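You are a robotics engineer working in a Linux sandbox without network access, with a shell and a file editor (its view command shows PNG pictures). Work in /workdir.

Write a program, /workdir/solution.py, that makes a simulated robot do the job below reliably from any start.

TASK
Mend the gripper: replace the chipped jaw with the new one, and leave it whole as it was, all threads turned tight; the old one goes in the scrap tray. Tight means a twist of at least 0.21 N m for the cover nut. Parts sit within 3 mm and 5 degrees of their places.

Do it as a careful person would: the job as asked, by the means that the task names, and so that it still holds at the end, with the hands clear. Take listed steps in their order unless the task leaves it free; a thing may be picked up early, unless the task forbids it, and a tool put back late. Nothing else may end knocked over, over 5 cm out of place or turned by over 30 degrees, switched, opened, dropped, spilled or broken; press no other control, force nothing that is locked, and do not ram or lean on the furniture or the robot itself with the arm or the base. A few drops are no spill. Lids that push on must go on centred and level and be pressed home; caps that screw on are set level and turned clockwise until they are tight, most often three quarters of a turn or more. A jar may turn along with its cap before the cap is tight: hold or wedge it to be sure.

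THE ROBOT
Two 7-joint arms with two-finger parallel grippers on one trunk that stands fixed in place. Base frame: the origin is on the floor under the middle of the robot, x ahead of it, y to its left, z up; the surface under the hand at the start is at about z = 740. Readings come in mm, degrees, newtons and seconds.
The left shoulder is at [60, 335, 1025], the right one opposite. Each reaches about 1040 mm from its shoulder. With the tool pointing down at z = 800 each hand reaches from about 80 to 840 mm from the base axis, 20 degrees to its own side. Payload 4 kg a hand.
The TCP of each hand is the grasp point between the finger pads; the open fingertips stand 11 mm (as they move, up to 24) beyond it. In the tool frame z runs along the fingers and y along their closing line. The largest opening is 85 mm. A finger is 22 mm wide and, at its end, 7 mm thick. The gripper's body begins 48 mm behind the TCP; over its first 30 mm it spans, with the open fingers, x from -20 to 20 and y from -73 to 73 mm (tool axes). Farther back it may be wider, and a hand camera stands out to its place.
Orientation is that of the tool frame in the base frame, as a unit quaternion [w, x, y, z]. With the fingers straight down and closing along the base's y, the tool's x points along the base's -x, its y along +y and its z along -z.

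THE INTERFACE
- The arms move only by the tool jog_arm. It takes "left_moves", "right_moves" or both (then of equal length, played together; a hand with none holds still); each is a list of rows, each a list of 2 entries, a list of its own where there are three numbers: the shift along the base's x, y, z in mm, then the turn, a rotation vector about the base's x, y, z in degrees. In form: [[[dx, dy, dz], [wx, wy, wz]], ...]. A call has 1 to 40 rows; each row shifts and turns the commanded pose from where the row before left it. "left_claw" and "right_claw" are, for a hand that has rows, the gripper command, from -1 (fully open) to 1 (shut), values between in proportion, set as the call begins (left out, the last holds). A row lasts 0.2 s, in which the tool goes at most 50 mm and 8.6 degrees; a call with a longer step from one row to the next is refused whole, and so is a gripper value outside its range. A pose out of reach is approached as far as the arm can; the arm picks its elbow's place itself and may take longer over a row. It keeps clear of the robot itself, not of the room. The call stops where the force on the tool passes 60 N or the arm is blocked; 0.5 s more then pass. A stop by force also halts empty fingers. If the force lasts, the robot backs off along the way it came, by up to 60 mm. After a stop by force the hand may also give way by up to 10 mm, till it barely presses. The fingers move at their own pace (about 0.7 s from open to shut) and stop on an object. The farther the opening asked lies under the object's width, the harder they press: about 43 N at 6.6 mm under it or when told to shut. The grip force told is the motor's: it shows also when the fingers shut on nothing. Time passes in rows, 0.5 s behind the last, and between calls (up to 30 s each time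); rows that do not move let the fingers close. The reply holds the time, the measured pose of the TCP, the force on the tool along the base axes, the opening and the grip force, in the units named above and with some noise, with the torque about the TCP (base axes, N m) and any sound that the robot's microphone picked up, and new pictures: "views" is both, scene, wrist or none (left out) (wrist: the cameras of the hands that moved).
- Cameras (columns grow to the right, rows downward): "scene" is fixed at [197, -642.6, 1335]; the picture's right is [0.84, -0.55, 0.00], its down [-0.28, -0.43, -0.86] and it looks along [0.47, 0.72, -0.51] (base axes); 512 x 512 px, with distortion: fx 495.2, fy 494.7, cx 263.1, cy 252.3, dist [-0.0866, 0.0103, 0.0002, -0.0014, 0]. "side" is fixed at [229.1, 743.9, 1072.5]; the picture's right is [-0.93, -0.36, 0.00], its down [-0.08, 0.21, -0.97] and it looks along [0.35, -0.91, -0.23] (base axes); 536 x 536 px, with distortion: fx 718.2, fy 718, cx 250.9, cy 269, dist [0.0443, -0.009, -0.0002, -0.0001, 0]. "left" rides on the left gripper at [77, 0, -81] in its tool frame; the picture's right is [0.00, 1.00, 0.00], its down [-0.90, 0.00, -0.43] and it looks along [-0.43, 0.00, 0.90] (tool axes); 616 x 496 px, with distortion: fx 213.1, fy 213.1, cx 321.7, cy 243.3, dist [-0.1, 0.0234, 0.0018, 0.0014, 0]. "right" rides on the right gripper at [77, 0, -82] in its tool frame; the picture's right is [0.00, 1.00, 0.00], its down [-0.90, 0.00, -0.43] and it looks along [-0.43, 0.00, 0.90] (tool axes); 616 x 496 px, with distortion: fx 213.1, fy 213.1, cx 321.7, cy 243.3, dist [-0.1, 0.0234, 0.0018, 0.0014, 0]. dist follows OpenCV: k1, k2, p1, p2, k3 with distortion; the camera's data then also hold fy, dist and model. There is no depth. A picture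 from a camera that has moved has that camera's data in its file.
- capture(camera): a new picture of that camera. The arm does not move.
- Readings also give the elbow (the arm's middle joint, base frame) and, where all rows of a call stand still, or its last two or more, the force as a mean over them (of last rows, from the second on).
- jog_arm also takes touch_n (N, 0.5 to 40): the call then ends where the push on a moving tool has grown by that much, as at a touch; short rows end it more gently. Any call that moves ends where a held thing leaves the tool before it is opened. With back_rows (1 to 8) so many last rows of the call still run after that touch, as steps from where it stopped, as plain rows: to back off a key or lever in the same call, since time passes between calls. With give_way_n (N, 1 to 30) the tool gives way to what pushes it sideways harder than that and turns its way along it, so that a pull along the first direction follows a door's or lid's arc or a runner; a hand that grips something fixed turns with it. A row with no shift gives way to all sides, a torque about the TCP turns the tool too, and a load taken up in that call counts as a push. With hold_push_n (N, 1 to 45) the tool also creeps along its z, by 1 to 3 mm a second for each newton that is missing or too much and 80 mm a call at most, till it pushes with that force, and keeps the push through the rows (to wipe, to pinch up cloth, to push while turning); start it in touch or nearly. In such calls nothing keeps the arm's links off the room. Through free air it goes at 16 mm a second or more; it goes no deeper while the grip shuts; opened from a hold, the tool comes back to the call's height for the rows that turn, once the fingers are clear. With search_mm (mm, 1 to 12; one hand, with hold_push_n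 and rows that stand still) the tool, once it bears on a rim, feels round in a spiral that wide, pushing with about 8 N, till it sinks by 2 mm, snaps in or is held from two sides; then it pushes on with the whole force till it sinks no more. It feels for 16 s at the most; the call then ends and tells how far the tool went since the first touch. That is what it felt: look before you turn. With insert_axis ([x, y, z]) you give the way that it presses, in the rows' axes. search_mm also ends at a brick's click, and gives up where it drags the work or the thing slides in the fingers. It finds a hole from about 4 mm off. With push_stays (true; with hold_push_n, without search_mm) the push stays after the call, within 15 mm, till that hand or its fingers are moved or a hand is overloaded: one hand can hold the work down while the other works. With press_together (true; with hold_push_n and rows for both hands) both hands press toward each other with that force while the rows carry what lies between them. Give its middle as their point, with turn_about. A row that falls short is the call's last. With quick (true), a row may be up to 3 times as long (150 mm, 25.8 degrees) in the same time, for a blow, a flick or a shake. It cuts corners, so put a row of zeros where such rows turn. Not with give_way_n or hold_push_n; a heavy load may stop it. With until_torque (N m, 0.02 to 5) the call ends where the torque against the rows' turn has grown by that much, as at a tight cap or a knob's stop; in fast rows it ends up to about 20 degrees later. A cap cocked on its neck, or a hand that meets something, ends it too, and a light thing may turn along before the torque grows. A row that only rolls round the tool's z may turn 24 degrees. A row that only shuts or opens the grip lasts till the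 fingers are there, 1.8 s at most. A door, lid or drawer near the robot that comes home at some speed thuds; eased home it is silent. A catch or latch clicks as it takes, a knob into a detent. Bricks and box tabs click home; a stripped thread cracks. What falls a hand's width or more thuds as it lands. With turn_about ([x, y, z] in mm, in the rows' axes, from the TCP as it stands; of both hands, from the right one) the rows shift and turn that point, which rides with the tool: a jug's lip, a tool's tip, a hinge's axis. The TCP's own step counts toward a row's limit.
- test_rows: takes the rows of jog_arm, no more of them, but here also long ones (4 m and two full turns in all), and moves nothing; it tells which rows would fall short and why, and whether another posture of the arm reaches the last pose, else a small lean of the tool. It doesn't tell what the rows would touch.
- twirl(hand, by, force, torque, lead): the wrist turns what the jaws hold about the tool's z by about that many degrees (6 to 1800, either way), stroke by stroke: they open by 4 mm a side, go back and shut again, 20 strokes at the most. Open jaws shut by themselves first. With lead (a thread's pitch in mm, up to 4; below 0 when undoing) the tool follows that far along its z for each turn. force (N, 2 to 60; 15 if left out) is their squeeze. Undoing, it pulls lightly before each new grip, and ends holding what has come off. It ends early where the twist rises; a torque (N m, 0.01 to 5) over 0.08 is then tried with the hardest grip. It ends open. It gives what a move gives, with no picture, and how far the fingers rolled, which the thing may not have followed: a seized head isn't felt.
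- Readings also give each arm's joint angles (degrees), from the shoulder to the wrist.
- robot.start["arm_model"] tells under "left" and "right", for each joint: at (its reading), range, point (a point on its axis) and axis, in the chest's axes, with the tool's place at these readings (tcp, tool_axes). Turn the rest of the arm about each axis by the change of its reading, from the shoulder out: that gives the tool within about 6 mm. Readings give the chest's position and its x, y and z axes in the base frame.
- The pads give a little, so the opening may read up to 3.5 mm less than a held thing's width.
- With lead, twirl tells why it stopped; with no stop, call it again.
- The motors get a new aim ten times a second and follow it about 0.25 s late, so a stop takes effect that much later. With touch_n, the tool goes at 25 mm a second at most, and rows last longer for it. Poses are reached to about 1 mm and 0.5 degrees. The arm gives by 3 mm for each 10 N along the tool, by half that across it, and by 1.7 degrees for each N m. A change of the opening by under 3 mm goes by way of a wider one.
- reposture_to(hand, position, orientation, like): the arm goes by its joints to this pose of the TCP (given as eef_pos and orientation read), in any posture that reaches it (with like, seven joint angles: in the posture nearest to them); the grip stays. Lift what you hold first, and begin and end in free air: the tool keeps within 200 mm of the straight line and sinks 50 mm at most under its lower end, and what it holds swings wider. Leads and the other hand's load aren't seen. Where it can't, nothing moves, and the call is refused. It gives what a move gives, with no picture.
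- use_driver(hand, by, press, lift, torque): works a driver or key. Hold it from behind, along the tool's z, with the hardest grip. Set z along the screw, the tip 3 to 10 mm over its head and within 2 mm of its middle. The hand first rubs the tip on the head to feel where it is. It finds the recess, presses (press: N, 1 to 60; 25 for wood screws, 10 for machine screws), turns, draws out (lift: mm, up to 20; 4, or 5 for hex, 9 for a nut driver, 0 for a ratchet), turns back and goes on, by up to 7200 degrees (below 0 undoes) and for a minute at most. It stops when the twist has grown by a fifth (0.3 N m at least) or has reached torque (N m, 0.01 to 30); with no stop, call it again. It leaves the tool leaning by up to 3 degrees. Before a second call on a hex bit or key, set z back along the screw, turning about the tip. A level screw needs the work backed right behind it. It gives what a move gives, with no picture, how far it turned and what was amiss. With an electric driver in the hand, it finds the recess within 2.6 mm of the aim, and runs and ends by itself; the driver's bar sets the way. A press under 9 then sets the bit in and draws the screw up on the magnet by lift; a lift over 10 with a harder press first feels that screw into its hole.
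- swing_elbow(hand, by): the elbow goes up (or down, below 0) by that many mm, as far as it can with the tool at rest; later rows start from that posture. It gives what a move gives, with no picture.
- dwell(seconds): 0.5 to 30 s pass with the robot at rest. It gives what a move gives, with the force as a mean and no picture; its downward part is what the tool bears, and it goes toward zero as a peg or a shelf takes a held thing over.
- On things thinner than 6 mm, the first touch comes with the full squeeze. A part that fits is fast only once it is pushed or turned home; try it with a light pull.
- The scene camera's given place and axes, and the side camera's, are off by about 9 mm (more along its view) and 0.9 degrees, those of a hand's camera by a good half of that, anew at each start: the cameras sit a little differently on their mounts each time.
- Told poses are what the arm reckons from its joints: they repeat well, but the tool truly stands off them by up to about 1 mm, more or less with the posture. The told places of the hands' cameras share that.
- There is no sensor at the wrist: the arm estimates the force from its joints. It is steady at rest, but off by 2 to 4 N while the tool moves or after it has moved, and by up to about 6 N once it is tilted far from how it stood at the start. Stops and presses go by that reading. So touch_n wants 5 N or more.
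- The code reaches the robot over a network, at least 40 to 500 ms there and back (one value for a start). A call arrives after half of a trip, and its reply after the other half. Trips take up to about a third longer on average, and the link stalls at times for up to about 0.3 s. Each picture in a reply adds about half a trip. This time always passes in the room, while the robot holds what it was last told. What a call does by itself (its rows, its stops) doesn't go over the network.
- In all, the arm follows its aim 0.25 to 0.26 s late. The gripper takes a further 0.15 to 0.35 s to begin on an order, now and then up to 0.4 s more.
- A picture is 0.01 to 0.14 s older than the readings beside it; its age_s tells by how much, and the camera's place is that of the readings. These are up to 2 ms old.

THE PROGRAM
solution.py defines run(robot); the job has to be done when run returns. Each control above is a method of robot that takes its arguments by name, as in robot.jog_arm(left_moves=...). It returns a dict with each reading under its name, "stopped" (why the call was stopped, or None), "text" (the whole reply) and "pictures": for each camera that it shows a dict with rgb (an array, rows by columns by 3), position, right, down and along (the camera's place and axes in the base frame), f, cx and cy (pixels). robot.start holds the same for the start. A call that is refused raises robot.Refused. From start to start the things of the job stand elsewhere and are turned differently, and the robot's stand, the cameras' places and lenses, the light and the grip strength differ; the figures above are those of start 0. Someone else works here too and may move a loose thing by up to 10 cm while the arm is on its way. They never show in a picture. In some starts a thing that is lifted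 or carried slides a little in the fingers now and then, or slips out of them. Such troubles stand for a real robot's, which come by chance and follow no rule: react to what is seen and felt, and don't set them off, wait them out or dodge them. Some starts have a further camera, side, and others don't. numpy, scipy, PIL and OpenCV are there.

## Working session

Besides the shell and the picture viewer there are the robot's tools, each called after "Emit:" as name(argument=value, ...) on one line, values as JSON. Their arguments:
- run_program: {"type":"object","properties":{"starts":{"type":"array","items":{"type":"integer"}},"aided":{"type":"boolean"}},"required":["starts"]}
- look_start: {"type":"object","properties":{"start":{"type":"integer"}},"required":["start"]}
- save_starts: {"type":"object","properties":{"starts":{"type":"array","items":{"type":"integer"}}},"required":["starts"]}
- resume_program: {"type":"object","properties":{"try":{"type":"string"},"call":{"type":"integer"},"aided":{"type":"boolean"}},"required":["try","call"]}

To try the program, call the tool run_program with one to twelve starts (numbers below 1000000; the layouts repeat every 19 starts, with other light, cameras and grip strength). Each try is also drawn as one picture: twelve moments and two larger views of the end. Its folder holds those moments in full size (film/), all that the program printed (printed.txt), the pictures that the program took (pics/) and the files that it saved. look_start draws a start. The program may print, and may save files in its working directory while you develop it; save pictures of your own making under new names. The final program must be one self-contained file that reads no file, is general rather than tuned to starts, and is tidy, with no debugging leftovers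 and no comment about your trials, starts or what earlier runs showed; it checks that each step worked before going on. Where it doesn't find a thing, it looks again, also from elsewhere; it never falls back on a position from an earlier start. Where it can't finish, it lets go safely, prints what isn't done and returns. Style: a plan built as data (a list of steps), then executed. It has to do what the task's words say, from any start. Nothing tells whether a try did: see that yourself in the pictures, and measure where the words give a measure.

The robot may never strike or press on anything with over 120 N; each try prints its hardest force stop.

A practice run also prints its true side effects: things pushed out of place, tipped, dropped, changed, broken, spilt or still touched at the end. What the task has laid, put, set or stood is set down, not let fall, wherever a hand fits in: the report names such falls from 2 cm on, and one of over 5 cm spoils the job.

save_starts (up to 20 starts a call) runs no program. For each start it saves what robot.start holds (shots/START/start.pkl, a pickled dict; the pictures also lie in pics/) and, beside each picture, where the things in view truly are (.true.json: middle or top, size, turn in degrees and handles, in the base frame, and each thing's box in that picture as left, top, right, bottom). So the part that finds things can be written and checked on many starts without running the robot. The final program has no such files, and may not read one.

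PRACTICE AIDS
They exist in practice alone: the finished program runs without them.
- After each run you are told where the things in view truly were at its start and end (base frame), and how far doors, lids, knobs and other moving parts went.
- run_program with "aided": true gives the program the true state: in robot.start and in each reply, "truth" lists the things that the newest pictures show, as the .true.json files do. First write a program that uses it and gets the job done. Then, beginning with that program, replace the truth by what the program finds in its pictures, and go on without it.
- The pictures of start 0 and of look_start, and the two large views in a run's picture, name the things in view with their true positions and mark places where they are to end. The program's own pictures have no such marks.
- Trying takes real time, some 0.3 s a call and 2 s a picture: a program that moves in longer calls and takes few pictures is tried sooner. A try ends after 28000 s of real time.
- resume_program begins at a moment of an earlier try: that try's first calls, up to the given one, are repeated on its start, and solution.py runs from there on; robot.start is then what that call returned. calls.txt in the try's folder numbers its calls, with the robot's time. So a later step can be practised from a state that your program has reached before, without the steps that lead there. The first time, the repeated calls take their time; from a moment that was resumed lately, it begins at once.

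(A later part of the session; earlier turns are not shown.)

View /workdir/my/ends030.png

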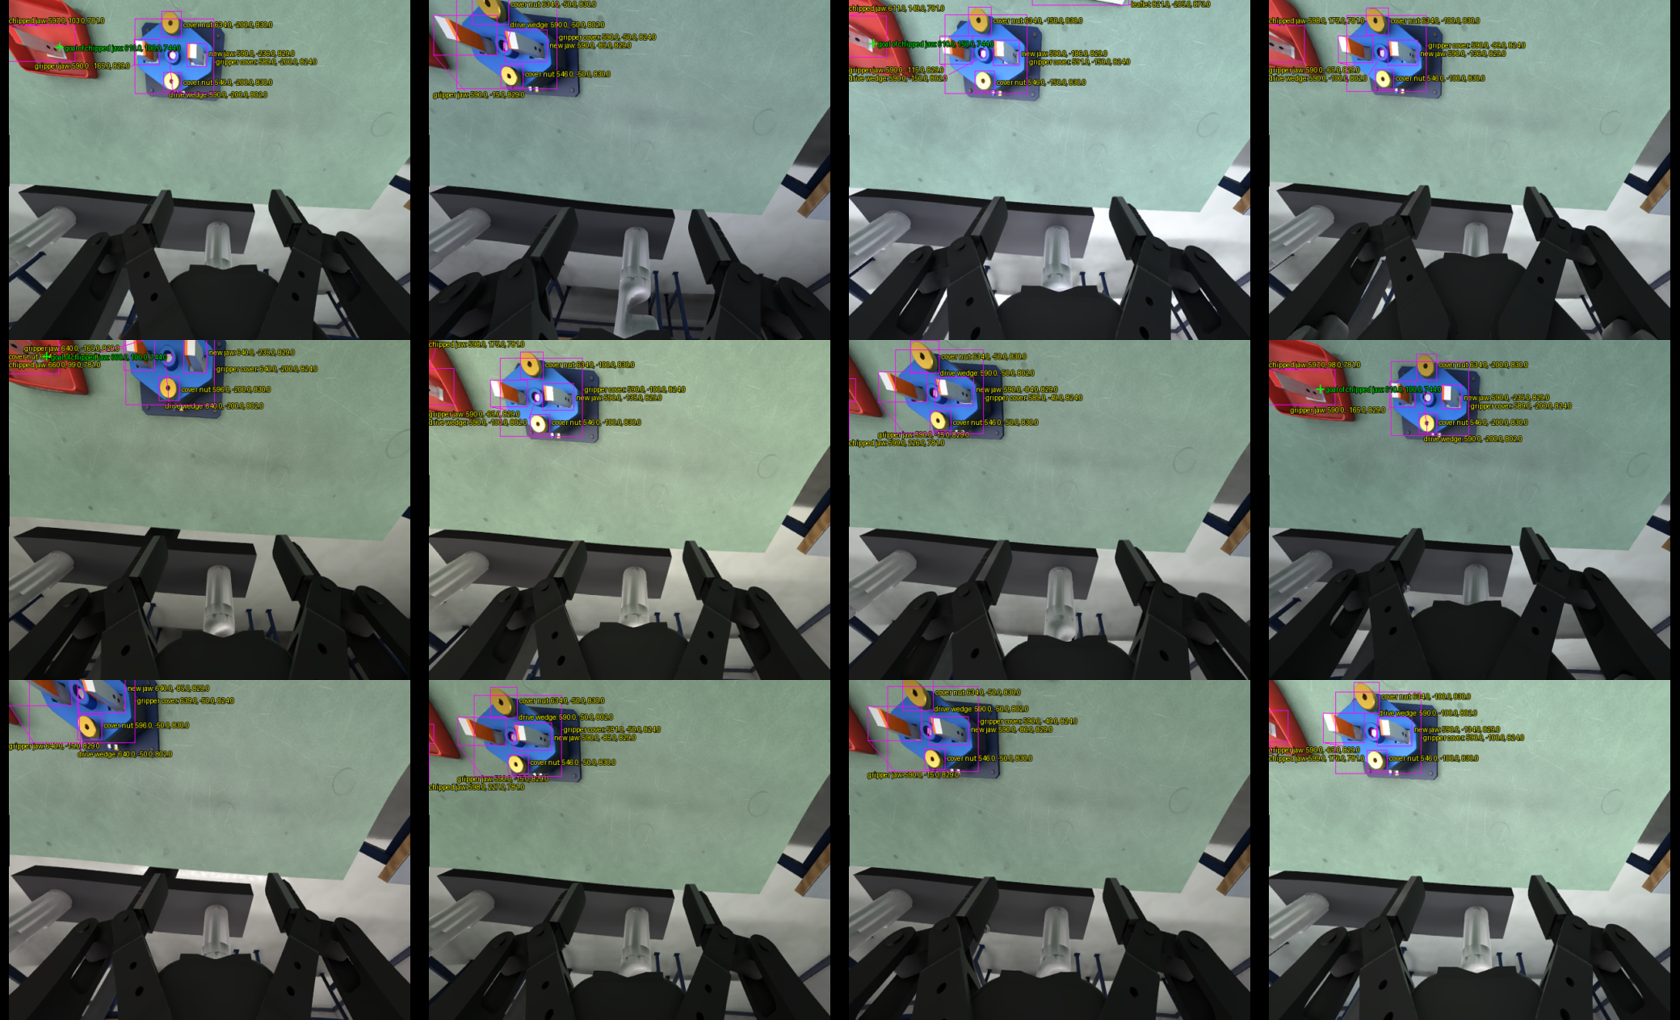

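View /workdir/runs/030_start147/film.png

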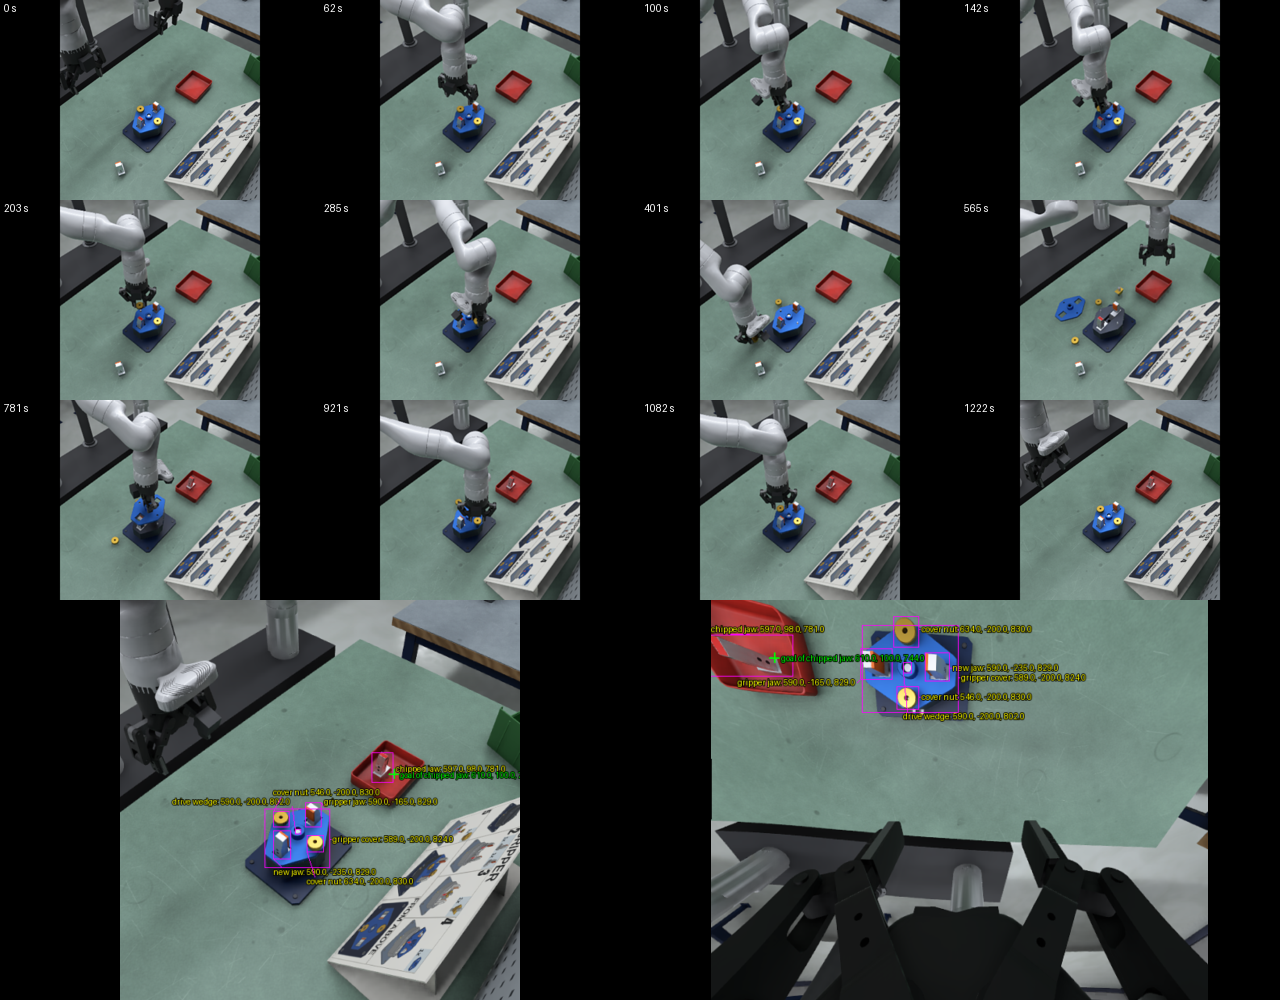

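```bash
cd /workdir && cat dev/sheet.py; ls runs/030_start147/pics | wc -l; cat src/10_geometry.py src/20_parts.py
```

```text
# usage: sheet.py RUN out call call ...
import glob, sys, cv2, numpy as np
d = f'/workdir/runs/{sys.argv[1]}'
caps = [int(l.split()[0]) for l in open(d + '/calls.txt') if 'capture' in l]
pics = [p for p in sorted(glob.glob(d + '/pics/*_right.png')) if '/000_' not in p]
ims = []
for c in map(int, sys.argv[3:]):
    im = cv2.resize(cv2.imread(pics[caps.index(c)]), None, fx=0.6, fy=0.6, interpolation=cv2.INTER_AREA)
    cv2.putText(im, str(c), (5, 18), 0, 0.6, (0, 255, 255), 2); ims.append(im)
ims += [ims[0] * 0] * (-len(ims) % 4)
cv2.imwrite(f'/workdir/my/{sys.argv[2]}.png', np.vstack([np.hstack(ims[i:i + 4]) for i in range(0, len(ims), 4)]))
202
"""Mend the wedge gripper: open it, swap the chipped jaw, close it and tighten its nuts.

Lengths are mm, angles degrees, and poses 4 x 4 matrices in the robot's base frame.
The parts are found by fitting their shapes to the edges in the hand camera's pictures.
"""
import contextlib
import functools
import itertools
import math
from collections import namedtuple

import cv2
import numpy as np
from scipy.optimize import least_squares
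from scipy.spatial import ConvexHull
from scipy.spatial.transform import Rotation

UP = np.array([0.0, 0.0, 1.0])
ZERO = np.zeros(3)
RANDOM = np.random.default_rng(0)


class Setback(Exception):
    """A step did not work this time; it may be tried again."""


class Impasse(Setback):
    """A setback that trying the same step again will seldom mend."""


# ---------------------------------------------------------------- poses

def shift(x=0.0, y=0.0, z=0.0):
    pose = np.eye(4)
    pose[:3, 3] = x, y, z
    return pose


def turn(x=0.0, y=0.0, z=0.0):
    pose = np.eye(4)
    pose[:3, :3] = cv2.Rodrigues(np.radians([x, y, z]))[0]
    return pose


def inverse(pose):
    return np.linalg.inv(pose)


def apply(pose, points):
    return np.asarray(points, float) @ pose[:3, :3].T + pose[:3, 3]


def placed(pose, position):
    pose = pose.copy()
    pose[:3, 3] = position
    return pose


def at_height(pose, z):
    return placed(pose, (pose[0, 3], pose[1, 3], z))


def turn_between(start, end):
    return Rotation.from_matrix(end[:3, :3] @ start[:3, :3].T).as_rotvec(degrees=True)


def gap(a, b):
    """Distance and angle between two poses."""
    return np.linalg.norm(a[:3, 3] - b[:3, 3]), np.linalg.norm(turn_between(a, b))


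def heading(pose):
    return math.degrees(math.atan2(pose[1, 0], pose[0, 0]))


def wrapped(angle):
    return (angle + 180) % 360 - 180


def lean(axis):
    """Angle between a direction and straight up."""
    return math.degrees(math.acos(np.clip(axis[2], -1, 1)))


def normalised(vectors):
    return vectors / np.maximum(np.linalg.norm(vectors, axis=-1, keepdims=True), 1e-9)


def swing(start, end):
    """The rotation vector of the shortest turn from one direction to another."""
    return normalised(np.cross(start, end) + (1e-7, 0, 0)) * math.degrees(math.acos(np.clip(start @ end, -1, 1)))


def off_lane(points, ends):
    """The distance of points from the straight lanes between the origin and some ends."""
    along = (points * ends).sum(-1, keepdims=True) / ((ends * ends).sum(-1, keepdims=True) + 1)
    return np.linalg.norm(points - along.clip(0, 1) * ends, axis=-1)


def about(pivot, rotation):
    return shift(*pivot) @ rotation @ shift(*-pivot)


DOWN = turn(y=180)


# ---------------------------------------------------------------- shapes

def circle(radius, x=0.0, y=0.0, sides=24):
    angles = (np.arange(sides) + 0.5) * 2 * math.pi / sides
    return [(x + radius * math.cos(a), y + radius * math.sin(a)) for a in angles]


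def rectangle(x0, x1, y0, y1):
    return [(x0, y0), (x1, y0), (x1, y1), (x0, y1)]


def octagon(x, y, x_flat, y_flat):
    half = [(x, -x_flat), (x, x_flat), (y_flat, y), (-y_flat, y)]
    return half + [(-a, -b) for a, b in half]


def upright(outline, z0, z1):
    return [(x, y, z) for x, y in outline for z in (z0, z1)]


def across(profile, half_width):
    return [(x, y, z) for x, z in profile for y in (-half_width, half_width)]


def along_line(a, b, spacing):
    count = max(1, round(np.linalg.norm(b - a) / spacing))
    return a + np.outer((np.arange(count) + 0.5) / count, b - a)


def level(outline, z):
    return np.array([(x, y, z) for x, y in outline], float)


class Solid:
    """The convex hull of some corners, in one paint."""

    def __init__(self, corners, paint):
        self.corners = np.array(corners, float)
        self.paint = paint
        self.hull = ConvexHull(self.corners)
        self.planes = np.unique(self.hull.equations.round(5) + 0.0, axis=0)

    def distance(self, points):
        """A lower bound of the points' distance from the solid, negative inside."""
        return (points @ self.planes[:, :3].T + self.planes[:, 3]).max(-1)

    def cast(self, eye, rays, shrink=0.0):
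        """At which multiple of each ray it is met (else infinity), and that face's normal."""
        rate = rays @ self.planes[:, :3].T + 1e-9
        crossing = -(self.planes[:, :3] @ eye + self.planes[:, 3] + shrink) / rate
        entries = np.where(rate < 0, crossing, -np.inf)
        enter, leave = entries.max(-1), np.where(rate > 0, crossing, np.inf).min(-1)
        met = (enter > 0) & (enter < leave)
        return np.where(met, enter, np.inf), self.planes[entries.argmax(-1), :3]

    def patches(self, area):
        """Points strewn over the faces, one for so much area, and the normals there."""
        triangles = self.corners[self.hull.simplices]
        sides = triangles[:, 1:] - triangles[:, :1]
        areas = np.cumsum(np.linalg.norm(np.cross(sides[:, 0], sides[:, 1]), axis=1) / 2)
        index = np.searchsorted(areas, np.arange(area / 2, areas[-1], area))
        shares = np.outer(np.arange(len(index)), (0.7549, 0.5698)) % 1
        shares = np.where(shares.sum(1, keepdims=True) > 1, 1 - shares, shares)
        return triangles[index, 0] + np.einsum('nk,nkj->nj', shares, sides[index]), self.hull.equations[index, :3]

    def edges(self):
        """Each edge's ends and the normals of its two faces."""
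        normals = self.hull.equations[:, :3]
        for i, neighbours in enumerate(self.hull.neighbors):
            for k, j in enumerate(neighbours):
                if j > i and normals[i] @ normals[j] < 0.9999:
                    a, b = self.corners[np.delete(self.hull.simplices[i], k)]
                    yield a, b, normals[i], normals[j]


class Shape:
    """Solids, and the rims of holes in their upper faces or the underside, with points along all edges."""

    def __init__(self, solids, rims=(), spacing=2.5):
        self.solids, self.rims, self.spacing = solids, rims, spacing
        self.corners = np.vstack([s.corners for s in solids])
        self.middle = (self.corners.min(0) + self.corners.max(0)) / 2
        self.radius = np.linalg.norm(self.corners - self.middle, axis=1).max()
        lines = [edge for solid in solids for edge in solid.edges()]
        lines += [(a, b, UP if a[2] else -UP, ZERO) for rim in rims for a, b in zip(rim, np.roll(rim, 1, 0))]
        rows = np.array([(point, normalised(b - a), m, n)
                         for a, b, m, n in lines for point in along_line(a, b, spacing)])
        self.points, self.tangents, self.normals = rows[:, 0], rows[:, 1], rows[:, 2:]
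        self.sharp = (rows[:, 2] * rows[:, 3]).sum(1) < 0.7

    def stances(self):
        """The directions that can point up while the shape rests on a level surface, its weight not too high."""
        centre = np.average([s.corners.mean(0) for s in self.solids], 0, [s.hull.volume for s in self.solids])
        hull = Solid(self.corners, None)
        ups, heights = -hull.planes[:, :3], -hull.planes @ (*centre, 1)
        over_its_face = hull.distance(centre - ups * heights[:, None]) < 0.01
        return normalised(ups[over_its_face & (heights < 1.3 * centre[2])])

    def distance(self, points):
        return np.min([solid.distance(points) for solid in self.solids], 0)

    def hides(self, points, eye):
        return np.any([solid.cast(eye, points - eye, 0.3)[0] < 1 for solid in self.solids], 0)

    def visible(self, pose, eye, others=()):
        """Indices of the edge points in view, past the other (shape, pose) pairs."""
        own_eye = apply(inverse(pose), eye)
        facing = np.einsum('nkj,nj->nk', self.normals, normalised(own_eye - self.points))
        outline = (facing[:, 0] > 0) != (facing[:, 1] > 0)
        index = np.flatnonzero(outline | (self.sharp & (facing.min(1) > 0.15)))
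        index = index[~self.hides(self.points[index], own_eye)]
        for shape, where in others:
            back = inverse(where)
            index = index[~shape.hides(apply(back @ pose, self.points[index]), apply(back, eye))]
        return index


def merged(things, spacing):
    """One shape out of several (shape, pose) pairs."""
    return Shape([Solid(apply(pose, s.corners), s.paint) for shape, pose in things for s in shape.solids],
                 [apply(pose, rim) for shape, pose in things for rim in shape.rims], spacing)


def clearance(shape, pose, others):
    """About the least distance from a shape to the other (shape, pose) pairs, 50 at most."""
    least = 50.0
    for other, where in others:
        between = inverse(where) @ pose
        if np.linalg.norm(apply(between, shape.middle) - other.middle) < shape.radius + other.radius + least:
            least = min(least, other.distance(apply(between, shape.points)).min(),
                        shape.distance(apply(inverse(between), other.points)).min())
    return least


def lowest(shape, pose):
    return apply(pose, shape.corners)[:, 2].min()


def resting(shape, orientation, spot):
    """The pose in which a shape so turned rests with its middle over a spot."""
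    x, y, _ = apply(orientation, shape.middle)
    return shift(*(spot - (x, y, lowest(shape, orientation)))) @ orientation


def laid_flat(shape, pose):
    """A pose turned about the shape's middle into the nearest of its stances."""
    axis = max(shape.stances @ pose[:3, :3].T, key=lambda direction: direction[2])
    return about(apply(pose, shape.middle), turn(*swing(axis, UP))) @ pose


# ---------------------------------------------------------------- the things of the job

# The gripper's frame lies on the bench under its middle, with x toward the chipped jaw.
# Each part's frame lies at the middle of its underside; a jaw's pad faces its -x.
BENCH_Z, BENCH_FRONT = 740.0, 280
PLATE, DECK, STUD_Y = 9.0, 72.0, 44.0
BODY_OUTLINE = octagon(73.9, 57.9, 20.3, 14.4)
HOUSING = Shape(
    [Solid(upright(octagon(95, 75, 65, 85), 0, PLATE), 'housing'),
     Solid(upright(BODY_OUTLINE, PLATE, DECK), 'housing'),
     Solid(upright(rectangle(-12, 12, -76, -57.9), 22, 31), 'fittings'),
     *(Solid(upright(circle(2.3, y=y, sides=12), DECK, 89), 'steel') for y in (-STUD_Y, STUD_Y))],
    [level(rectangle(-62.5, 62.5, -12.4, 12.4), DECK)], spacing=4)
COVER = Shape(
    [Solid(upright(BODY_OUTLINE, 0, 7.7), 'blue'), Solid(upright(circle(13.6), 7.7, 24), 'blue')],
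    [level(rectangle(32, 62, -11.8, 11.8), 7.7), level(rectangle(-62, -32, -11.8, 11.8), 7.7),
     level(circle(7.5), 24), *(level(circle(3.6, y=y, sides=10), 7.7) for y in (-STUD_Y, STUD_Y))],
    spacing=4)
NUT = Shape(
    [Solid(upright(circle(9, sides=36), 0, 10), 'brass'),
     Solid([*upright(circle(15, sides=36), 10, 19.2), *level(circle(14.2, sides=36), 20)], 'brass')],
    [level(circle(3.6, sides=12), z) for z in (0, 20)])
WEDGE = Shape(
    [Solid([*level(circle(4.7), 0), *upright(circle(6), 3, 18)], 'steel'),
     Solid(across([(-7.6, 18), (7.6, 18), (19.3, 38), (-19.3, 38)], 11.5), 'brass'),
     Solid([*upright(circle(7), 38, 52), *level(circle(5.5), 56)], 'steel')])
JAW_BODY = [Solid(across([(-27, 0), (27.2, 0), (27.2, 20), (-15.2, 20)], 11.7), 'steel'),
            Solid(across([(4, 20), (22, 20), (22, 50), (15.2, 74), (4, 74)], 9.9), 'steel')]
JAW = Shape([*JAW_BODY, Solid(across(rectangle(0, 4, 42.3, 74), 9.9), 'orange')])
CHIPPED_JAW = Shape([*JAW_BODY, Solid(across(rectangle(0, 4, 42.3, 60), 9.9), 'brown'),
                     Solid(across(rectangle(6.5, 15, 73.8, 74.1), 9.5), 'red')])
TRAY = Shape(
    [Solid(upright(rectangle(-71, 71, -56, 56), 0, 4), 'red'),
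     *(Solid(upright(rectangle(s * 71, s * 75, -54, 54), 0, 35), 'red') for s in (-1, 1)),
     *(Solid(upright(rectangle(-69, 69, s * 56, s * 60), 0, 35), 'red') for s in (-1, 1))], spacing=5)
LEAFLET = Shape([Solid(across([(-95, 0), (95, 0), (55, 265)], 209), 'paper')], spacing=12)


def fingertip(opening):
    """How far the fingertips stand beyond the TCP."""
    return math.sqrt(57 ** 2 - (opening / 2 - 6) ** 2) - 32.8


@functools.cache
def finger_shape(opening):
    """The palm and the fingers, in the tool's frame."""
    tip, y = fingertip(opening), opening / 2
    pieces = [upright(rectangle(-22, 22, -38, 38), -80, -48)]
    for side in (-1, 1):
        links = [(11, y + 0.5, tip - 38), (11, y + 7, tip - 30), (14, y + 27, tip - 41),
                 (20, y + 31, tip - 52), (20, y + 1, tip - 44), (20, 66, -85), (20, 10, -85)]
        pieces += [upright(rectangle(-11, 11, side * y, side * (y + 7.5)), tip - 38, tip),
                   [(s * a, side * b, c) for a, b, c in links for s in (-1, 1)]]
    return Shape([Solid(corners, 'hand') for corners in pieces], spacing=5)


# The rest of the hand: wrist, connector, wrist sensor and camera.
WRIST = Shape([Solid(corners, 'hand') for corners in (
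    upright(circle(47, sides=12), -310, -88),
    upright(rectangle(-70, 0, -22, 22), -140, -88),
    upright(rectangle(0, 90, -48, 48), -185, -140),
    apply(shift(77, 0, -81.5) @ turn(y=-25.5), upright(rectangle(-21, 21, -23, 23), -30, 0)))], spacing=10)


Grip = namedtuple('Grip', 'pose width cost tolerance', defaults=(3.5,))
Thing = namedtuple('Thing', 'shape marks patch contrast seat turns grips', defaults=(1, None, (0,), ()))


def grips_on(point, width, bites, headings, tilts, cost=0.0):
    """Tool poses in a part's frame: the pads on a point, the fingertips a bite beyond it.

    Leaning fingers may also be set aside, to keep their lower corner off the bench.
    """
    return [Grip(shift(*point) @ turn(z=way) @ turn(y=tilt) @ DOWN @ shift(aside, 0, bite - fingertip(width)),
                 width, cost + abs(tilt) / 20 + bites[0] - bite + abs(aside) / 3)
            for bite in bites for way in headings for tilt in sorted({*tilts, *(-t for t in tilts)})
            for aside in ((0, -6.5, 6.5) if abs(tilt) > 30 else (0,))]


def rough_grips(shape, pose):
    """Grips from above across whatever a shape offers in a pose, in its own frame; the squarer the better."""
    surface, normals = map(np.vstack, zip(*[solid.patches(8) for solid in shape.solids]))
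    grips = []
    for solid, way, tilt, bite in itertools.product(shape.solids, range(0, 360, 15), range(-45, 46, 15), (8, 2, -2)):
        point = apply(pose, solid.corners.mean(0))
        hold = inverse(pose) @ shift(*point) @ turn(z=way) @ turn(y=tilt) @ DOWN
        x, y, z = apply(inverse(hold), surface).T
        between_pads = (abs(x) < 11) & (z < bite)
        y, facing = y[between_pads], normals[between_pads] @ hold[:3, 1]
        if len(y) > 40 and (width := np.ptp(y)) < 70:
            askew = 2 - facing[y > y.max() - 1.5].max() + facing[y < y.min() + 1.5].min()
            hold = hold @ shift(0, y.min() + width / 2, bite - fingertip(width))
            grips.append(Grip(hold, width, cost=40 * askew + width / 6 - bite / 2, tolerance=width))
    return grips


def hand_corners(grips):
    """For each grip, the corners of the hand in the part's frame."""
    return np.array([apply(grip.pose, np.vstack([finger_shape(round(grip.width)).corners, WRIST.corners]))
                     for grip in grips])


SLACK = 8               # how much wider than a part the fingers open
ALL_ROUND = range(0, 360, 30)
TILTS = (0, 8, 16, 25, 35, 45, 50, 55, 70, 90, 110, 125, 135, 145)
NUT_WIDTH = 29
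TURNING_GRIPS = grips_on((0, 0, 15), NUT_WIDTH, [4.5], ALL_ROUND, [0])
NUT_GRIPS = grips_on((0, 0, 15), NUT_WIDTH, (7, 4, 0.5), ALL_ROUND, TILTS)
COVER_GRIPS = grips_on((0, 0, 17), 26.5, (7, 5, 3), np.arange(22.5, 360, 45), TILTS[:8])
WEDGE_GRIPS = (grips_on((0, 0, 50), 14, (9, 6, 3), ALL_ROUND, TILTS)
               + grips_on((0, 0, 30), 23, (10, 5), (0, 180), TILTS[4:], cost=-3))
JAW_GRIPS = (grips_on((12, 0, 48), 20, (13, 8, 3), (0, 180), TILTS)
             + grips_on((11, 0, 46), 22, (6, 2), (90, 270), TILTS[4:])
             + grips_on((5, 0, 11), 23.4, (10, 4), (0, 180), TILTS[6:]))
TRAY_GRIPS = [grip for side in (-1, 1) for aside in (-30, 0, 30)
              for grip in grips_on((aside, 58 * side, 35), 4, [15], (0, 180), TILTS[:6], abs(aside) / 30)
              + grips_on((73 * side, aside, 35), 4, [15], (90, 270), TILTS[:6], abs(aside) / 30)]

# Each thing's shape, the paints that give it away, how wide a patch of them is and how well its edges show;
# for a part also its seat in the gripper, the turns that leave it the same and the ways to hold it.
JAW_SEAT = shift(35, 0, 52)
THINGS = {
    'housing': Thing(HOUSING, ['housing'], 60),
    'tray': Thing(TRAY, ['red'], 60, 0.7),
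    'leaflet': Thing(LEAFLET, ['paper'], 80),
    'first nut': Thing(NUT, ['brass'], 20, 1, shift(0, -STUD_Y, 80), ALL_ROUND, NUT_GRIPS),
    'second nut': Thing(NUT, ['brass'], 20, 1, shift(0, STUD_Y, 80), ALL_ROUND, NUT_GRIPS),
    'cover': Thing(COVER, ['blue'], 60, 1, shift(z=DECK), (0, 180), COVER_GRIPS),
    'wedge': Thing(WEDGE, ['brass'], 20, 1, shift(z=34), (0, 180), WEDGE_GRIPS),
    'good jaw': Thing(JAW, ['orange', 'lit steel'], 12, 1, turn(z=180) @ JAW_SEAT, (0,), JAW_GRIPS),
    'new jaw': Thing(JAW, ['orange', 'lit steel'], 12, 1, JAW_SEAT, (0,), JAW_GRIPS),
    'chipped jaw': Thing(CHIPPED_JAW, ['red', 'lit steel'], 12, 0.85, JAW_SEAT, (0,), JAW_GRIPS),
}
AS_FOUND = {'housing': np.eye(4),
            **{name: thing.seat for name, thing in THINGS.items() if thing.grips and name != 'new jaw'}}
GRIPPER = Thing(merged([(THINGS[name].shape, seat) for name, seat in AS_FOUND.items()], 4), ['blue'], 60)
Rest = namedtuple('Rest', 'orientation regrips onward_grips')


@functools.cache
def rests_of(name):
    """The ways in which a part can be set down, how many regrips each is from standing, and by which grips."""
    shape, grips = THINGS[name].shape, THINGS[name].grips
    hands, axes = hand_corners(grips), np.array([grip.pose[:3, 2] for grip in grips])
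    ups = [UP] + [up for up in shape.stances if abs(up[0] * up[1]) < 0.01 and lean(up) > 1]
    gaps = np.array([clearance(shape, np.eye(4), [(finger_shape(round(grip.width + SLACK)), grip.pose)])
                     for grip in grips])
    usable = [(gaps > 0.4) & ((hands @ up).min(1) > (shape.corners @ up).min() + 0.5) & (axes @ up < -0.55)
              for up in ups]
    found = {0: (0, ())}
    for regrips in (1, 2):
        leading_on = np.any([usable[i] for i in found], 0)
        for i, both in enumerate(usable & leading_on):
            if both.any():
                found.setdefault(i, (regrips, list(itertools.compress(grips, both))))
    return [Rest(turn(*swing(up, UP)), *found.get(i, (math.inf, ()))) for i, up in enumerate(ups)]
```

```bash
cd /workdir && for r in 147 150; do awk '{printf "%s", ($4=="capture"?"c":($4=="test_rows"?"T":($4=="twirl"?"W":".")))} END{print ""}' runs/030_start$r/calls.txt | fold -w 100; echo; done; cat src/30_vision.py src/40_search.py
```

```text
..c.c.c.c.c.c.c.c.c.c.cT.c..............................................................c..c.....c.c
.c.cT.c..............................................................c..c.....c.c.c.cT.c....c..c....
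.c.c.c.cT.c.....c.cT.c....c..c.....c.c.c.c.c.cT.c....c..c.....c.c.c.c.c.c.c.cT.c....c..c.....c.c.c.c
T.c....c..c.....c.c.c.cT.c....c..c.....c.c.c.c.c.c.cT.c....c..c.....................................
....................W..c.c.c.cT.c....c..c.........................................................W.
.c.c.c.c.c.c.c.c.

..c.c.c.c.c.c.c.c.c.c.cT.c..............................................................c..c.....c.c
.c.cT.c..............................................................c..c.....c.c.c.cT.c....c..c....
.c.c.c.cT.c....c..c.....c.c.c.c.c.cT.c....c..c.....c.c.c.c.c.c.c.cT.c....c..c.....c.c.c.cT.c....c..c
.....c.c.c.cT.c....c..c.....c.c.c.c.c.c.cT.c....c..c................................................
.........W..c.c.c.cT.c....c..c.........................................................W..c.c.c.c.c.
c.

# ---------------------------------------------------------------- pictures

# A pixel has the tint of the nearest of these colours, once the picture is balanced on the bench.
SWATCHES = {
    'green': [(120, 143, 131)],
    'dim green': [(68, 82, 75)],
    'black': [(16, 18, 17), (34, 36, 36)],
    'slate': [(45, 52, 72), (14, 24, 42), (98, 104, 124)],
    'grey': [(75, 75, 77), (135, 135, 137)],
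    'white': [(215, 215, 215)],
    'blue': [(50, 115, 215), (15, 50, 115), (115, 175, 250)],
    'brass': [(200, 165, 50), (90, 70, 12), (250, 235, 130), (252, 252, 180), (62, 62, 22)],
    'orange': [(220, 110, 45), (130, 55, 12), (235, 160, 115)],
    'brown': [(56, 36, 20), (125, 88, 52)],
    'red': [(200, 50, 45), (115, 20, 17), (215, 110, 108)],
}
# In per cent, the tints that each paint shows. Steel mirrors what is round it, or the lights.
LOOKS = {
    'bench': {'green': 85, 'dim green': 12},
    'housing': {'slate': 75, 'black': 10, 'grey': 10, 'dim green': 1, 'blue': 1},
    'fittings': {'slate': 40, 'black': 10, 'grey': 10, 'dim green': 10, 'blue': 10, 'brass': 15, 'white': 3},
    'steel': {'green': 20, 'dim green': 25, 'slate': 20, 'grey': 20, 'white': 2, 'blue': 5, 'red': 8},
    'lit steel': {'grey': 45, 'white': 40, 'slate': 5, 'green': 3, 'dim green': 3},
    'blue': {'blue': 88, 'slate': 4, 'green': 4, 'dim green': 2},
    'brass': {'brass': 85, 'white': 5, 'dim green': 5},
    'orange': {'orange': 80, 'white': 6, 'grey': 6, 'brown': 4, 'red': 3},
    'brown': {'brown': 70, 'black': 10, 'grey': 5, 'slate': 5, 'orange': 3, 'red': 3},
    'red': {'red': 95},
    'paper': {'white': 45, 'grey': 20, 'slate': 20, 'blue': 8, 'brass': 3, 'black': 2, 'orange': 1},
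    'hand': {'black': 80, 'grey': 10, 'green': 5},
}
PAINTS, TINTS = list(LOOKS), list(SWATCHES)
LIKELIHOOD = np.log([[look.get(tint, 0.5) for tint in SWATCHES] for look in LOOKS.values()])
STEEL, LIT_STEEL = PAINTS.index('steel'), PAINTS.index('lit steel')


def colour_code(rgb):
    red, green, blue = np.moveaxis(np.log(np.asarray(rgb, np.float32) + 8), -1, 0)
    return np.stack([red - green, blue - green, (red + green + blue) / 12], -1)


def tints_of(rgb):
    """For each pixel the index of its tint."""
    red, green, blue = np.moveaxis(rgb, -1, 0)
    bench = (green > 1.04 * red) & (green < 1.5 * red) & (green > 0.97 * blue) & (green > 60)
    gain = SWATCHES['green'][0] / np.median(rgb[bench], 0) if bench.mean() > 0.02 else 1
    gain = 1 + (gain - 1) * np.clip((255 - rgb.max(2, keepdims=True)) / 30, 0, 1)
    swatches = colour_code([colour for colours in SWATCHES.values() for colour in colours])
    tints = np.array([i for i, colours in enumerate(SWATCHES.values()) for _ in colours])
    return tints[(2 * colour_code(rgb * gain) @ swatches.T - (swatches ** 2).sum(1)).argmax(-1)]


Match = namedtuple('Match', 'points pixels normals offsets clear weights')


class View:
    """A picture with its camera, and the hand's pose and opening when it was taken."""

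    def __init__(self, picture, mount_error, tool, opening):
        self.told = np.eye(4)
        axes = np.array([picture[k] for k in ('right', 'down', 'along')], float).T
        self.told[:3, :3] = Rotation.from_matrix(axes).as_matrix()
        self.told[:3, 3] = picture['position']
        self.mount(mount_error)
        self.focal = np.array([picture['f'], picture.get('fy', picture['f'])], float)
        self.centre = np.array([picture['cx'], picture['cy']], float)
        self.lens = np.array(picture.get('dist', np.zeros(5)), float)
        self.rgb = cv2.GaussianBlur(np.asarray(picture['rgb'], np.float32), (0, 0), 0.6)
        self.size = np.array(self.rgb.shape[1::-1])
        self.hand = [(finger_shape(round(opening)), tool)]

    def mount(self, error):
        self.pose = self.told @ error

    @property
    def eye(self):
        return self.pose[:3, 3]

    def project(self, points):
        local = (points - self.eye) @ self.pose[:3, :3]
        x, y = np.moveaxis(np.clip(local[..., :2] / np.maximum(local[..., 2:], 1), -3, 3), -1, 0)
        k1, k2, p1, p2, k3 = self.lens
        r2 = x * x + y * y
        radial = 1 + r2 * (k1 + r2 * (k2 + r2 * k3))
        bent = np.stack([x * radial + 2 * p1 * x * y + p2 * (r2 + 2 * x * x),
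                         y * radial + 2 * p2 * x * y + p1 * (r2 + 2 * y * y)], -1)
        return bent * self.focal + self.centre

    def inside(self, pixels, border=4):
        return ((pixels > border) & (pixels < self.size - 1 - border)).all(-1)

    def rays(self):
        """Each pixel's direction in the camera's axes."""
        flat = (np.stack(np.meshgrid(*map(np.arange, self.size)), -1) - self.centre) / self.focal
        flat = cv2.undistortPoints(flat.reshape(-1, 1, 2), np.eye(3), self.lens).reshape(flat.shape)
        return normalised(np.dstack([flat, np.ones(flat.shape[:2])])).astype(np.float32)

    def tints(self):
        return tints_of(self.rgb)

    def grain(self):
        """The edges near each pixel as a complex number: their clearness, and twice their normal's angle."""
        slope = (cv2.Sobel(self.rgb, -1, 1, 0) + 1j * cv2.Sobel(self.rgb, -1, 0, 1)) / 8
        grain = (slope ** 2).sum(2)
        grain /= abs(grain) + faint(self.rgb) ** 2
        return cv2.GaussianBlur(grain.real, (0, 0), 1) + 1j * cv2.GaussianBlur(grain.imag, (0, 0), 1)

    def window(self, points):
        """The slices of the picture that hold the points."""
        pixels = self.project(points)
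        low = np.clip(pixels.min(0) - 3, 0, self.size).astype(int)
        high = np.clip(pixels.max(0) + 4, 0, self.size).astype(int)
        return slice(low[1], high[1]), slice(low[0], high[0])

    def shows_bench(self, points):
        pixels = self.project(points)
        columns, rows = np.moveaxis(np.clip(pixels, 0, self.size - 1).astype(int), -1, 0)
        return self.inside(pixels) & (LIKELIHOOD[PAINTS.index('bench'), self.tints[rows, columns]] > 0)

    def render(self, shape, pose):
        """The window that a shape shows in, and there its depth and the index of its paint."""
        box = self.window(apply(pose, shape.points))
        rays = self.rays[box] @ (self.pose[:3, :3].T @ pose[:3, :3])
        depth, paint = np.full(rays.shape[:2], np.inf), np.zeros(rays.shape[:2], int)
        for solid in shape.solids:
            here, normals = solid.cast(apply(inverse(pose), self.eye), rays)
            nearer = here < depth
            depth[nearer], paint[nearer] = here[nearer], PAINTS.index(solid.paint)
            if solid.paint == 'steel':
                mirrored = rays - 2 * normals * (rays * normals).sum(-1, keepdims=True)
                paint[nearer & (mirrored @ pose[2, :3] > 0.1)] = LIT_STEEL
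        return box, depth, paint

    def backdrop(self, things):
        """Depth and paint of each pixel, were there only the bench, the hand and these things."""
        depth = (BENCH_Z - 25 - self.eye[2]) / np.minimum(self.rays @ self.pose[2, :3], -1e-3)
        paint = np.zeros(depth.shape, int)
        for shape, pose in [*things, *self.hand]:
            box, here, its_paint = self.render(shape, pose)
            nearer = here < depth[box]
            depth[box][nearer], paint[box][nearer] = here[nearer], its_paint[nearer]
        return depth, paint

    def outline(self, shape, pose, others=()):
        """The visible edge points of a shape, their pixels and the edges' normals there."""
        index = shape.visible(pose, self.eye, [*others, *self.hand])
        points = apply(pose, shape.points[index])
        pixels = self.project(points)
        run = self.project(points + shape.tangents[index] @ pose[:3, :3].T) - pixels
        scale = self.focal[0] / np.linalg.norm(points - self.eye, axis=1)
        keep = self.inside(pixels) & (np.linalg.norm(run, axis=1) > 0.25 * scale)
        return points[keep], pixels[keep], normalised(run[keep, ::-1] * (1, -1))

    def match_edges(self, shape, pose, others, reach):
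        """For a shape's visible edge points: how far off the likeliest edge lies, within so many pixels."""
        points, pixels, normals = self.outline(shape, pose, others)
        if not len(points):
            return Match(points, pixels, normals, *np.zeros((3, 0)))
        steps = np.arange(-reach - 1, reach + 1.01, 0.5)
        spots = pixels[:, None] + steps[:, None] * normals[:, None]
        aside = normals[:, None, ::-1] * (1, -1)
        profile = sum(cv2.remap(self.rgb, (spots + k * aside).astype(np.float32), None,
                                cv2.INTER_CUBIC, borderMode=cv2.BORDER_REPLICATE)
                      for k in (-1, 0, 1)) / 3
        slope = np.linalg.norm(profile[:, 2:] - profile[:, :-2], axis=2)
        before, here, after = slope[:, :-2], slope[:, 1:-1], slope[:, 2:]
        steps = steps[2:-2]
        clear = here ** 2 / (here ** 2 + faint(profile[:, 2:-2]) ** 2) * (here >= before) * (here > after)
        best = np.arange(len(pixels)), (clear * np.exp(-(steps / reach) ** 2)).argmax(1)
        bend = np.minimum(before[best] - 2 * here[best] + after[best], -1e-6)
        offsets = steps[best[1]] + np.clip(0.25 * (before[best] - after[best]) / bend, -0.25, 0.25)
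        weights = clear[best] / (1 + (offsets / (0.45 * reach)) ** 2)
        return Match(points, pixels, normals, offsets, clear[best], weights)


def faint(rgb):
    """The slope, in levels to a pixel, of an edge that barely shows among these colours."""
    return 3 + 0.07 * rgb.mean(-1)


def edge_equations(view, match, pivot):
    """Weighted linear equations in the small shift and turn that lay matched points on their edges."""
    rates = np.stack([((view.project(match.points + 0.1 * axis) - match.pixels) * match.normals).sum(1) / 0.1
                      for axis in np.eye(3)], 1)
    rates = np.c_[rates, np.radians(np.cross(match.points - pivot, rates))]
    return rates * match.weights[:, None], match.offsets * match.weights


def leeway(x=0.0, y=0.0, z=0.0, roll=0.0, pitch=0.0, yaw=0.0, axes=np.eye(4)):
    """By how much a pose may be off along and about some axes: rows of shift and turn in base axes."""
    return np.diag([x, y, z, roll, pitch, yaw]) @ np.kron(np.eye(2), axes[:3, :3].T)


def fit_pose(views, shape, pose, others, motions):
    """Refine a pose on the edges in the views, within a leeway."""
    total = np.zeros(6)
    for reach in (4, 3, 3, 2, 2, 1.5, 1.5):
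        pivot = apply(pose, shape.middle)
        rates, offsets = map(np.concatenate, zip(*[
            edge_equations(view, view.match_edges(shape, pose, others, reach), pivot) for view in views]))
        rates = rates @ motions.T
        step = 1.2 * np.linalg.solve(rates.T @ rates + 2 * np.eye(6), rates.T @ offsets - 2 * total)
        total += step
        step = step @ motions
        pose = shift(*step[:3]) @ about(pivot, turn(*step[3:])) @ pose
    return pose


def edge_match(views, shape, pose, others=()):
    """The share of the shape's visible edge points that lie on edges in the views."""
    matches = [view.match_edges(shape, pose, others, 2) for view in views]
    return sum(m.clear @ np.exp(-m.offsets ** 2) for m in matches) / (5 + sum(len(m.clear) for m in matches))


# ---------------------------------------------------------------- finding things

EDGE_WEIGHT = 12
LIKE_ENOUGH, SURE = 0.27, 0.4
DIRECTIONS = normalised(RANDOM.normal(size=(300, 3)))
Sketch = namedtuple('Sketch', 'points normals paints area tangents length in_view')


@functools.cache
def sketch_of(shape):
    """A few points on a shape's faces, then on its sharp edges, and which of them show from each direction."""
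    area = sum(solid.hull.area for solid in shape.solids) / 300
    patches = [(point, normal, PAINTS.index(solid.paint)) for solid in shape.solids
               for point, normal in zip(*solid.patches(area)) if shape.distance(point + normal) > 0]
    points, normals, paints = map(np.array, zip(*patches))
    sharp = np.flatnonzero(shape.sharp)
    edges = sharp[::math.ceil(len(sharp) / 200)]
    points = np.vstack([points, shape.points[edges]])
    in_view = np.array([~shape.hides(points, shape.middle + (shape.radius + 180) * d) for d in DIRECTIONS])
    return Sketch(points, normals, paints, area, shape.tangents[edges],
                  shape.spacing * len(sharp) / len(edges), in_view)


class Evidence:
    """What a view shows beyond the bench, the hand and the things whose places are known."""

    def __init__(self, view, others):
        self.view = view
        self.depth, paint = view.backdrop(others)
        self.known = LIKELIHOOD[paint, view.tints]

    def pixels_of(self, points):
        """The points' pixel indices, and the pixels to a mm there: 0 where they don't show."""
        pixels = self.view.project(points)
        inside = self.view.inside(pixels)
        pixels = np.where(inside[..., None], pixels + 0.5, 0).astype(int)
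        index = pixels[..., 1], pixels[..., 0]
        distance = np.linalg.norm(points - self.view.eye, axis=-1)
        return index, inside * (distance < self.depth[index] + 4) * self.view.focal[0] / distance

    def votes(self, paints, points, size):
        """How well a patch of these paints, so wide and among known things, suits each point; and if it shows."""
        index, scale = self.pixels_of(points)
        best = LIKELIHOOD[[PAINTS.index(paint) for paint in paints]].max(0)
        gain = np.maximum(best[self.view.tints] - self.known - 1, 0)
        known_round_it = cv2.blur((self.known > 0).astype(float), (2 * size + 60,) * 2)
        return (cv2.GaussianBlur(gain, (0, 0), 0.3 * size) * known_round_it ** 2)[index] * (scale > 0), scale > 0

    def scores(self, shape, poses):
        """How much better the view is explained with the shape in each of many poses."""
        sketch, view = sketch_of(shape), self.view
        count = len(sketch.paints)
        turns, places = poses[:, :3, :3], poses[:, :3, 3]
        eyes = np.einsum('nj,njk->nk', view.eye - places, turns)
        index, scale = self.pixels_of(sketch.points @ turns.transpose(0, 2, 1) + places[:, None])
        scale *= sketch.in_view[((eyes - shape.middle) @ DIRECTIONS.T).argmax(1)]
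        sights = normalised(eyes[:, None] - sketch.points)
        facing = np.maximum((sights[:, :count] * sketch.normals).sum(2), 0)
        faces, edges = tuple(i[:, :count] for i in index), tuple(i[:, count:] for i in index)
        mirrored = 2 * facing[..., None] * sketch.normals - sights[:, :count]
        lit = (sketch.paints == STEEL) & (np.einsum('nmj,nj->nm', mirrored, turns[:, 2]) > 0.1)
        gain = LIKELIHOOD[np.where(lit, LIT_STEEL, sketch.paints), view.tints[faces]] - self.known[faces]
        picture_axes = (view.pose[:3, 0] + 1j * view.pose[:3, 1]) @ turns
        normals = np.einsum('nmj,nj->nm', np.cross(sights[:, count:], sketch.tangents), picture_axes)
        agreement = (view.grain[edges] * normals.conj() ** 2).real / (abs(normals) + 1e-6)
        return (sketch.area * (gain * facing * scale[:, :count] ** 2).sum(1)
                + EDGE_WEIGHT * sketch.length * (agreement * scale[:, count:]).sum(1))


def likely_spots(evidence, thing, near, span):
    """A few places, best first, where the views show a thing's paints and no known thing explains them."""
    points = np.mgrid[BENCH_FRONT:900:7, -620:480:7, 10:140:14].reshape(3, -1).T + BENCH_Z * UP
    away = np.linalg.norm(points[:, :2] - near[:2], axis=1)
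    points, away = points[away < span], away[away < span]
    if not (evidence and len(points)):
        return []
    votes, shows = map(np.array, zip(*[e.votes(thing.marks, points, thing.patch) for e in evidence]))
    votes = (np.sqrt(votes).sum(0) / (shows.sum(0) + 0.5)) ** 2 * (1 - 0.5 * away / span)
    spots = []
    while len(spots) < 3 and votes.max() > 0.1:
        spots.append(points[votes.argmax()])
        votes[np.linalg.norm((points - spots[-1])[:, :2], axis=1) < thing.shape.radius + 15] = 0
    return spots


def climb(evidence, shape, poses, motions, trials=150):
    """Better the poses by ever smaller random steps, dropping the worst as they go; best first."""
    def scored(candidates):
        sunk = BENCH_Z - 3 - (candidates[:, 2, :3] @ shape.corners.T).min(1) - candidates[:, 2, 3]
        candidates[:, 2, 3] += np.maximum(sunk, 0)
        return np.concatenate([total_scores(evidence, shape, candidates[i:i + 100])
                               for i in range(0, len(candidates), 100)])

    poses = np.array(poses)
    scores = scored(poses)
    for size, keep in zip(np.geomspace(1, 0.08, 12), np.geomspace(trials / 5, 10, 12)):
        best = np.argsort(-scores)[:round(keep)]
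        poses, scores = poses[best], scores[best]
        tried = np.repeat(poses, max(5, round(0.5 * trials / len(poses))), 0)
        steps = RANDOM.normal(size=(len(tried), 6)) * RANDOM.uniform(0.2, 1, (len(tried), 1)) * size @ motions
        middles = tried[:, :3, :3] @ shape.middle + tried[:, :3, 3] + steps[:, :3]
        tried[:, :3, :3] = Rotation.from_rotvec(steps[:, 3:], degrees=True).as_matrix() @ tried[:, :3, :3]
        tried[:, :3, 3] = middles - tried[:, :3, :3] @ shape.middle
        new_scores = scored(tried).reshape(len(poses), -1)
        better = new_scores.max(1) > scores
        poses[better] = tried.reshape(len(poses), -1, 4, 4)[better, new_scores.argmax(1)[better]]
        scores = np.maximum(scores, new_scores.max(1))
    return poses[np.argsort(-scores)]


def total_scores(evidence, shape, poses):
    return sum(e.scores(shape, np.array(poses)) for e in evidence)


def merits(evidence, shape, poses, others):
    views = [e.view for e in evidence]
    return total_scores(evidence, shape, poses).clip(1) * [edge_match(views, shape, pose, others) for pose in poses]


def best_fit(evidence, shape, poses, others, motions):
    """Fit each of some poses to the edges, and give the one that then explains the views best."""
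    poses = [fit_pose([e.view for e in evidence], shape, pose, others, motions) for pose in poses]
    return poses[merits(evidence, shape, poses, others).argmax()]


def search_pose(evidence, shape, spot, others, standing):
    """The pose near a spot in which a shape explains the views best: standing on the bench, or any."""
    wide = shape.radius / 4

    def strewn(turns, on_bench):
        turns = Rotation.from_rotvec(np.outer(np.arange(len(turns)), UP)) * turns
        poses = np.tile(np.eye(4), (len(turns), 1, 1))
        poses[:, :3, :3] = turns.as_matrix()
        poses[:, :3, 3] = spot + RANDOM.normal(size=(len(turns), 3)) * wide - turns.apply(shape.middle)
        if on_bench:
            poses[:, 2, 3] = BENCH_Z - (poses[:, 2, :3] @ shape.corners.T).min(1)
        return poses

    poses, motions = strewn(Rotation.identity(600), True), leeway(wide, wide, 1, yaw=15)
    if not standing:
        rests = Rotation.from_rotvec(RANDOM.choice([swing(up, UP) for up in shape.stances], 1200), degrees=True)
        poses = np.vstack([poses[:200], strewn(rests, True), strewn(Rotation.identity(300), False),
                           strewn(Rotation.from_quat(RANDOM.normal(size=(2800, 4))), False)])
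        motions = leeway(wide, wide, wide, 15, 15, 15)
    return best_fit(evidence, shape, climb(evidence, shape, poses, motions, 0.4 * len(poses))[:6], others, motions)


def pixels_showing(views, shape, pose, others):
    """For each pixel that a shape covers: the index of its paint, that of the tint, and whether it shows there."""
    columns = []
    for view in views:
        box, depth, paint = view.render(shape, pose)
        covered = np.isfinite(depth)
        points = apply(view.pose, view.rays[box][covered] * depth[covered, None])
        hidden = [other.hides(apply(inverse(where), points), apply(inverse(where), view.eye))
                  for other, where in [*others, *view.hand]]
        columns.append((paint[covered], view.tints[box][covered], ~np.any(hidden, 0)))
    return map(np.concatenate, zip(*columns))


def likeness(views, shape, pose, others):
    """How well a shape in a pose agrees with the views, in edges and in tints, from 0 to 1."""
    paints, tints, shows = pixels_showing(views, shape, pose, others)
    suits = (LIKELIHOOD[paints, tints] > math.log(4.5)) & shows
    return edge_match(views, shape, pose, others) * (suits.sum() / (shows.sum() + 20)) ** 2


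def credence(views, thing, pose, others):
    """A thing's likeness in a pose, allowing for its contrast; less where it is mostly hidden.

    The jaws are told apart by whether the pad is orange.
    """
    if thing.shape in (JAW, CHIPPED_JAW):
        paints, tints, shows = pixels_showing(views, JAW, pose, others)
        orange = tints[shows & (paints == PAINTS.index('orange'))] == TINTS.index('orange')
        if len(orange) > 60 and (orange.mean() < 0.35 if thing.shape is JAW else orange.mean() > 0.55):
            return 0.0
    *_, shows = pixels_showing(views, thing.shape, pose, others)
    return likeness(views, thing.shape, pose, others) / thing.contrast * min(2 * shows.sum() / (len(shows) + 1), 1)


def find_standing(thing, views, others, near, span):
    """The likeliest pose of a thing that stands on the bench round a point, and its credence."""
    evidence = [Evidence(view, others) for view in views]
    best = None, 0.0
    for spot in likely_spots(evidence, thing, near, span):
        pose = search_pose(evidence, thing.shape, spot, others, standing=True)
        if pose[0, 3] > BENCH_FRONT:
            best = max(best, (pose, credence(views, thing, pose, others)), key=lambda match: match[1])
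        if best[1] > SURE:
            break
    return best


def calibrate(views, shape, pose):
    """Fit how the hand camera sits on its mount, and a level shape's pose, to views from all round."""
    def poses_for(x):
        mount_error = shift(*x[:3]) @ turn(*x[3:6])
        for view in views:
            view.mount(mount_error)
        return mount_error, pose @ shift(*x[6:9]) @ turn(z=x[9])

    def misfit(x):
        where = poses_for(x)[1]
        return np.concatenate([
            (((view.project(apply(where @ inverse(start), m.points)) - m.pixels) * m.normals).sum(1) - m.offsets)
            * m.weights for view, start, m in zip(views, starts, matches)])

    unknowns = np.zeros(10)
    starts = [climb([Evidence(view, ())], shape, [pose], leeway(10, 10, 10, yaw=5))[0] for view in views]
    for reach in (4, 6, 5, 5, 4, 4, 3, 3, 2, 2, 2, 1.5, 1.5):
        matches = [view.match_edges(shape, start, (), reach) for view, start in zip(views, starts)]
        unknowns = least_squares(misfit, unknowns).x
        starts = [poses_for(unknowns)[1]] * len(views)
    return poses_for(unknowns)
```

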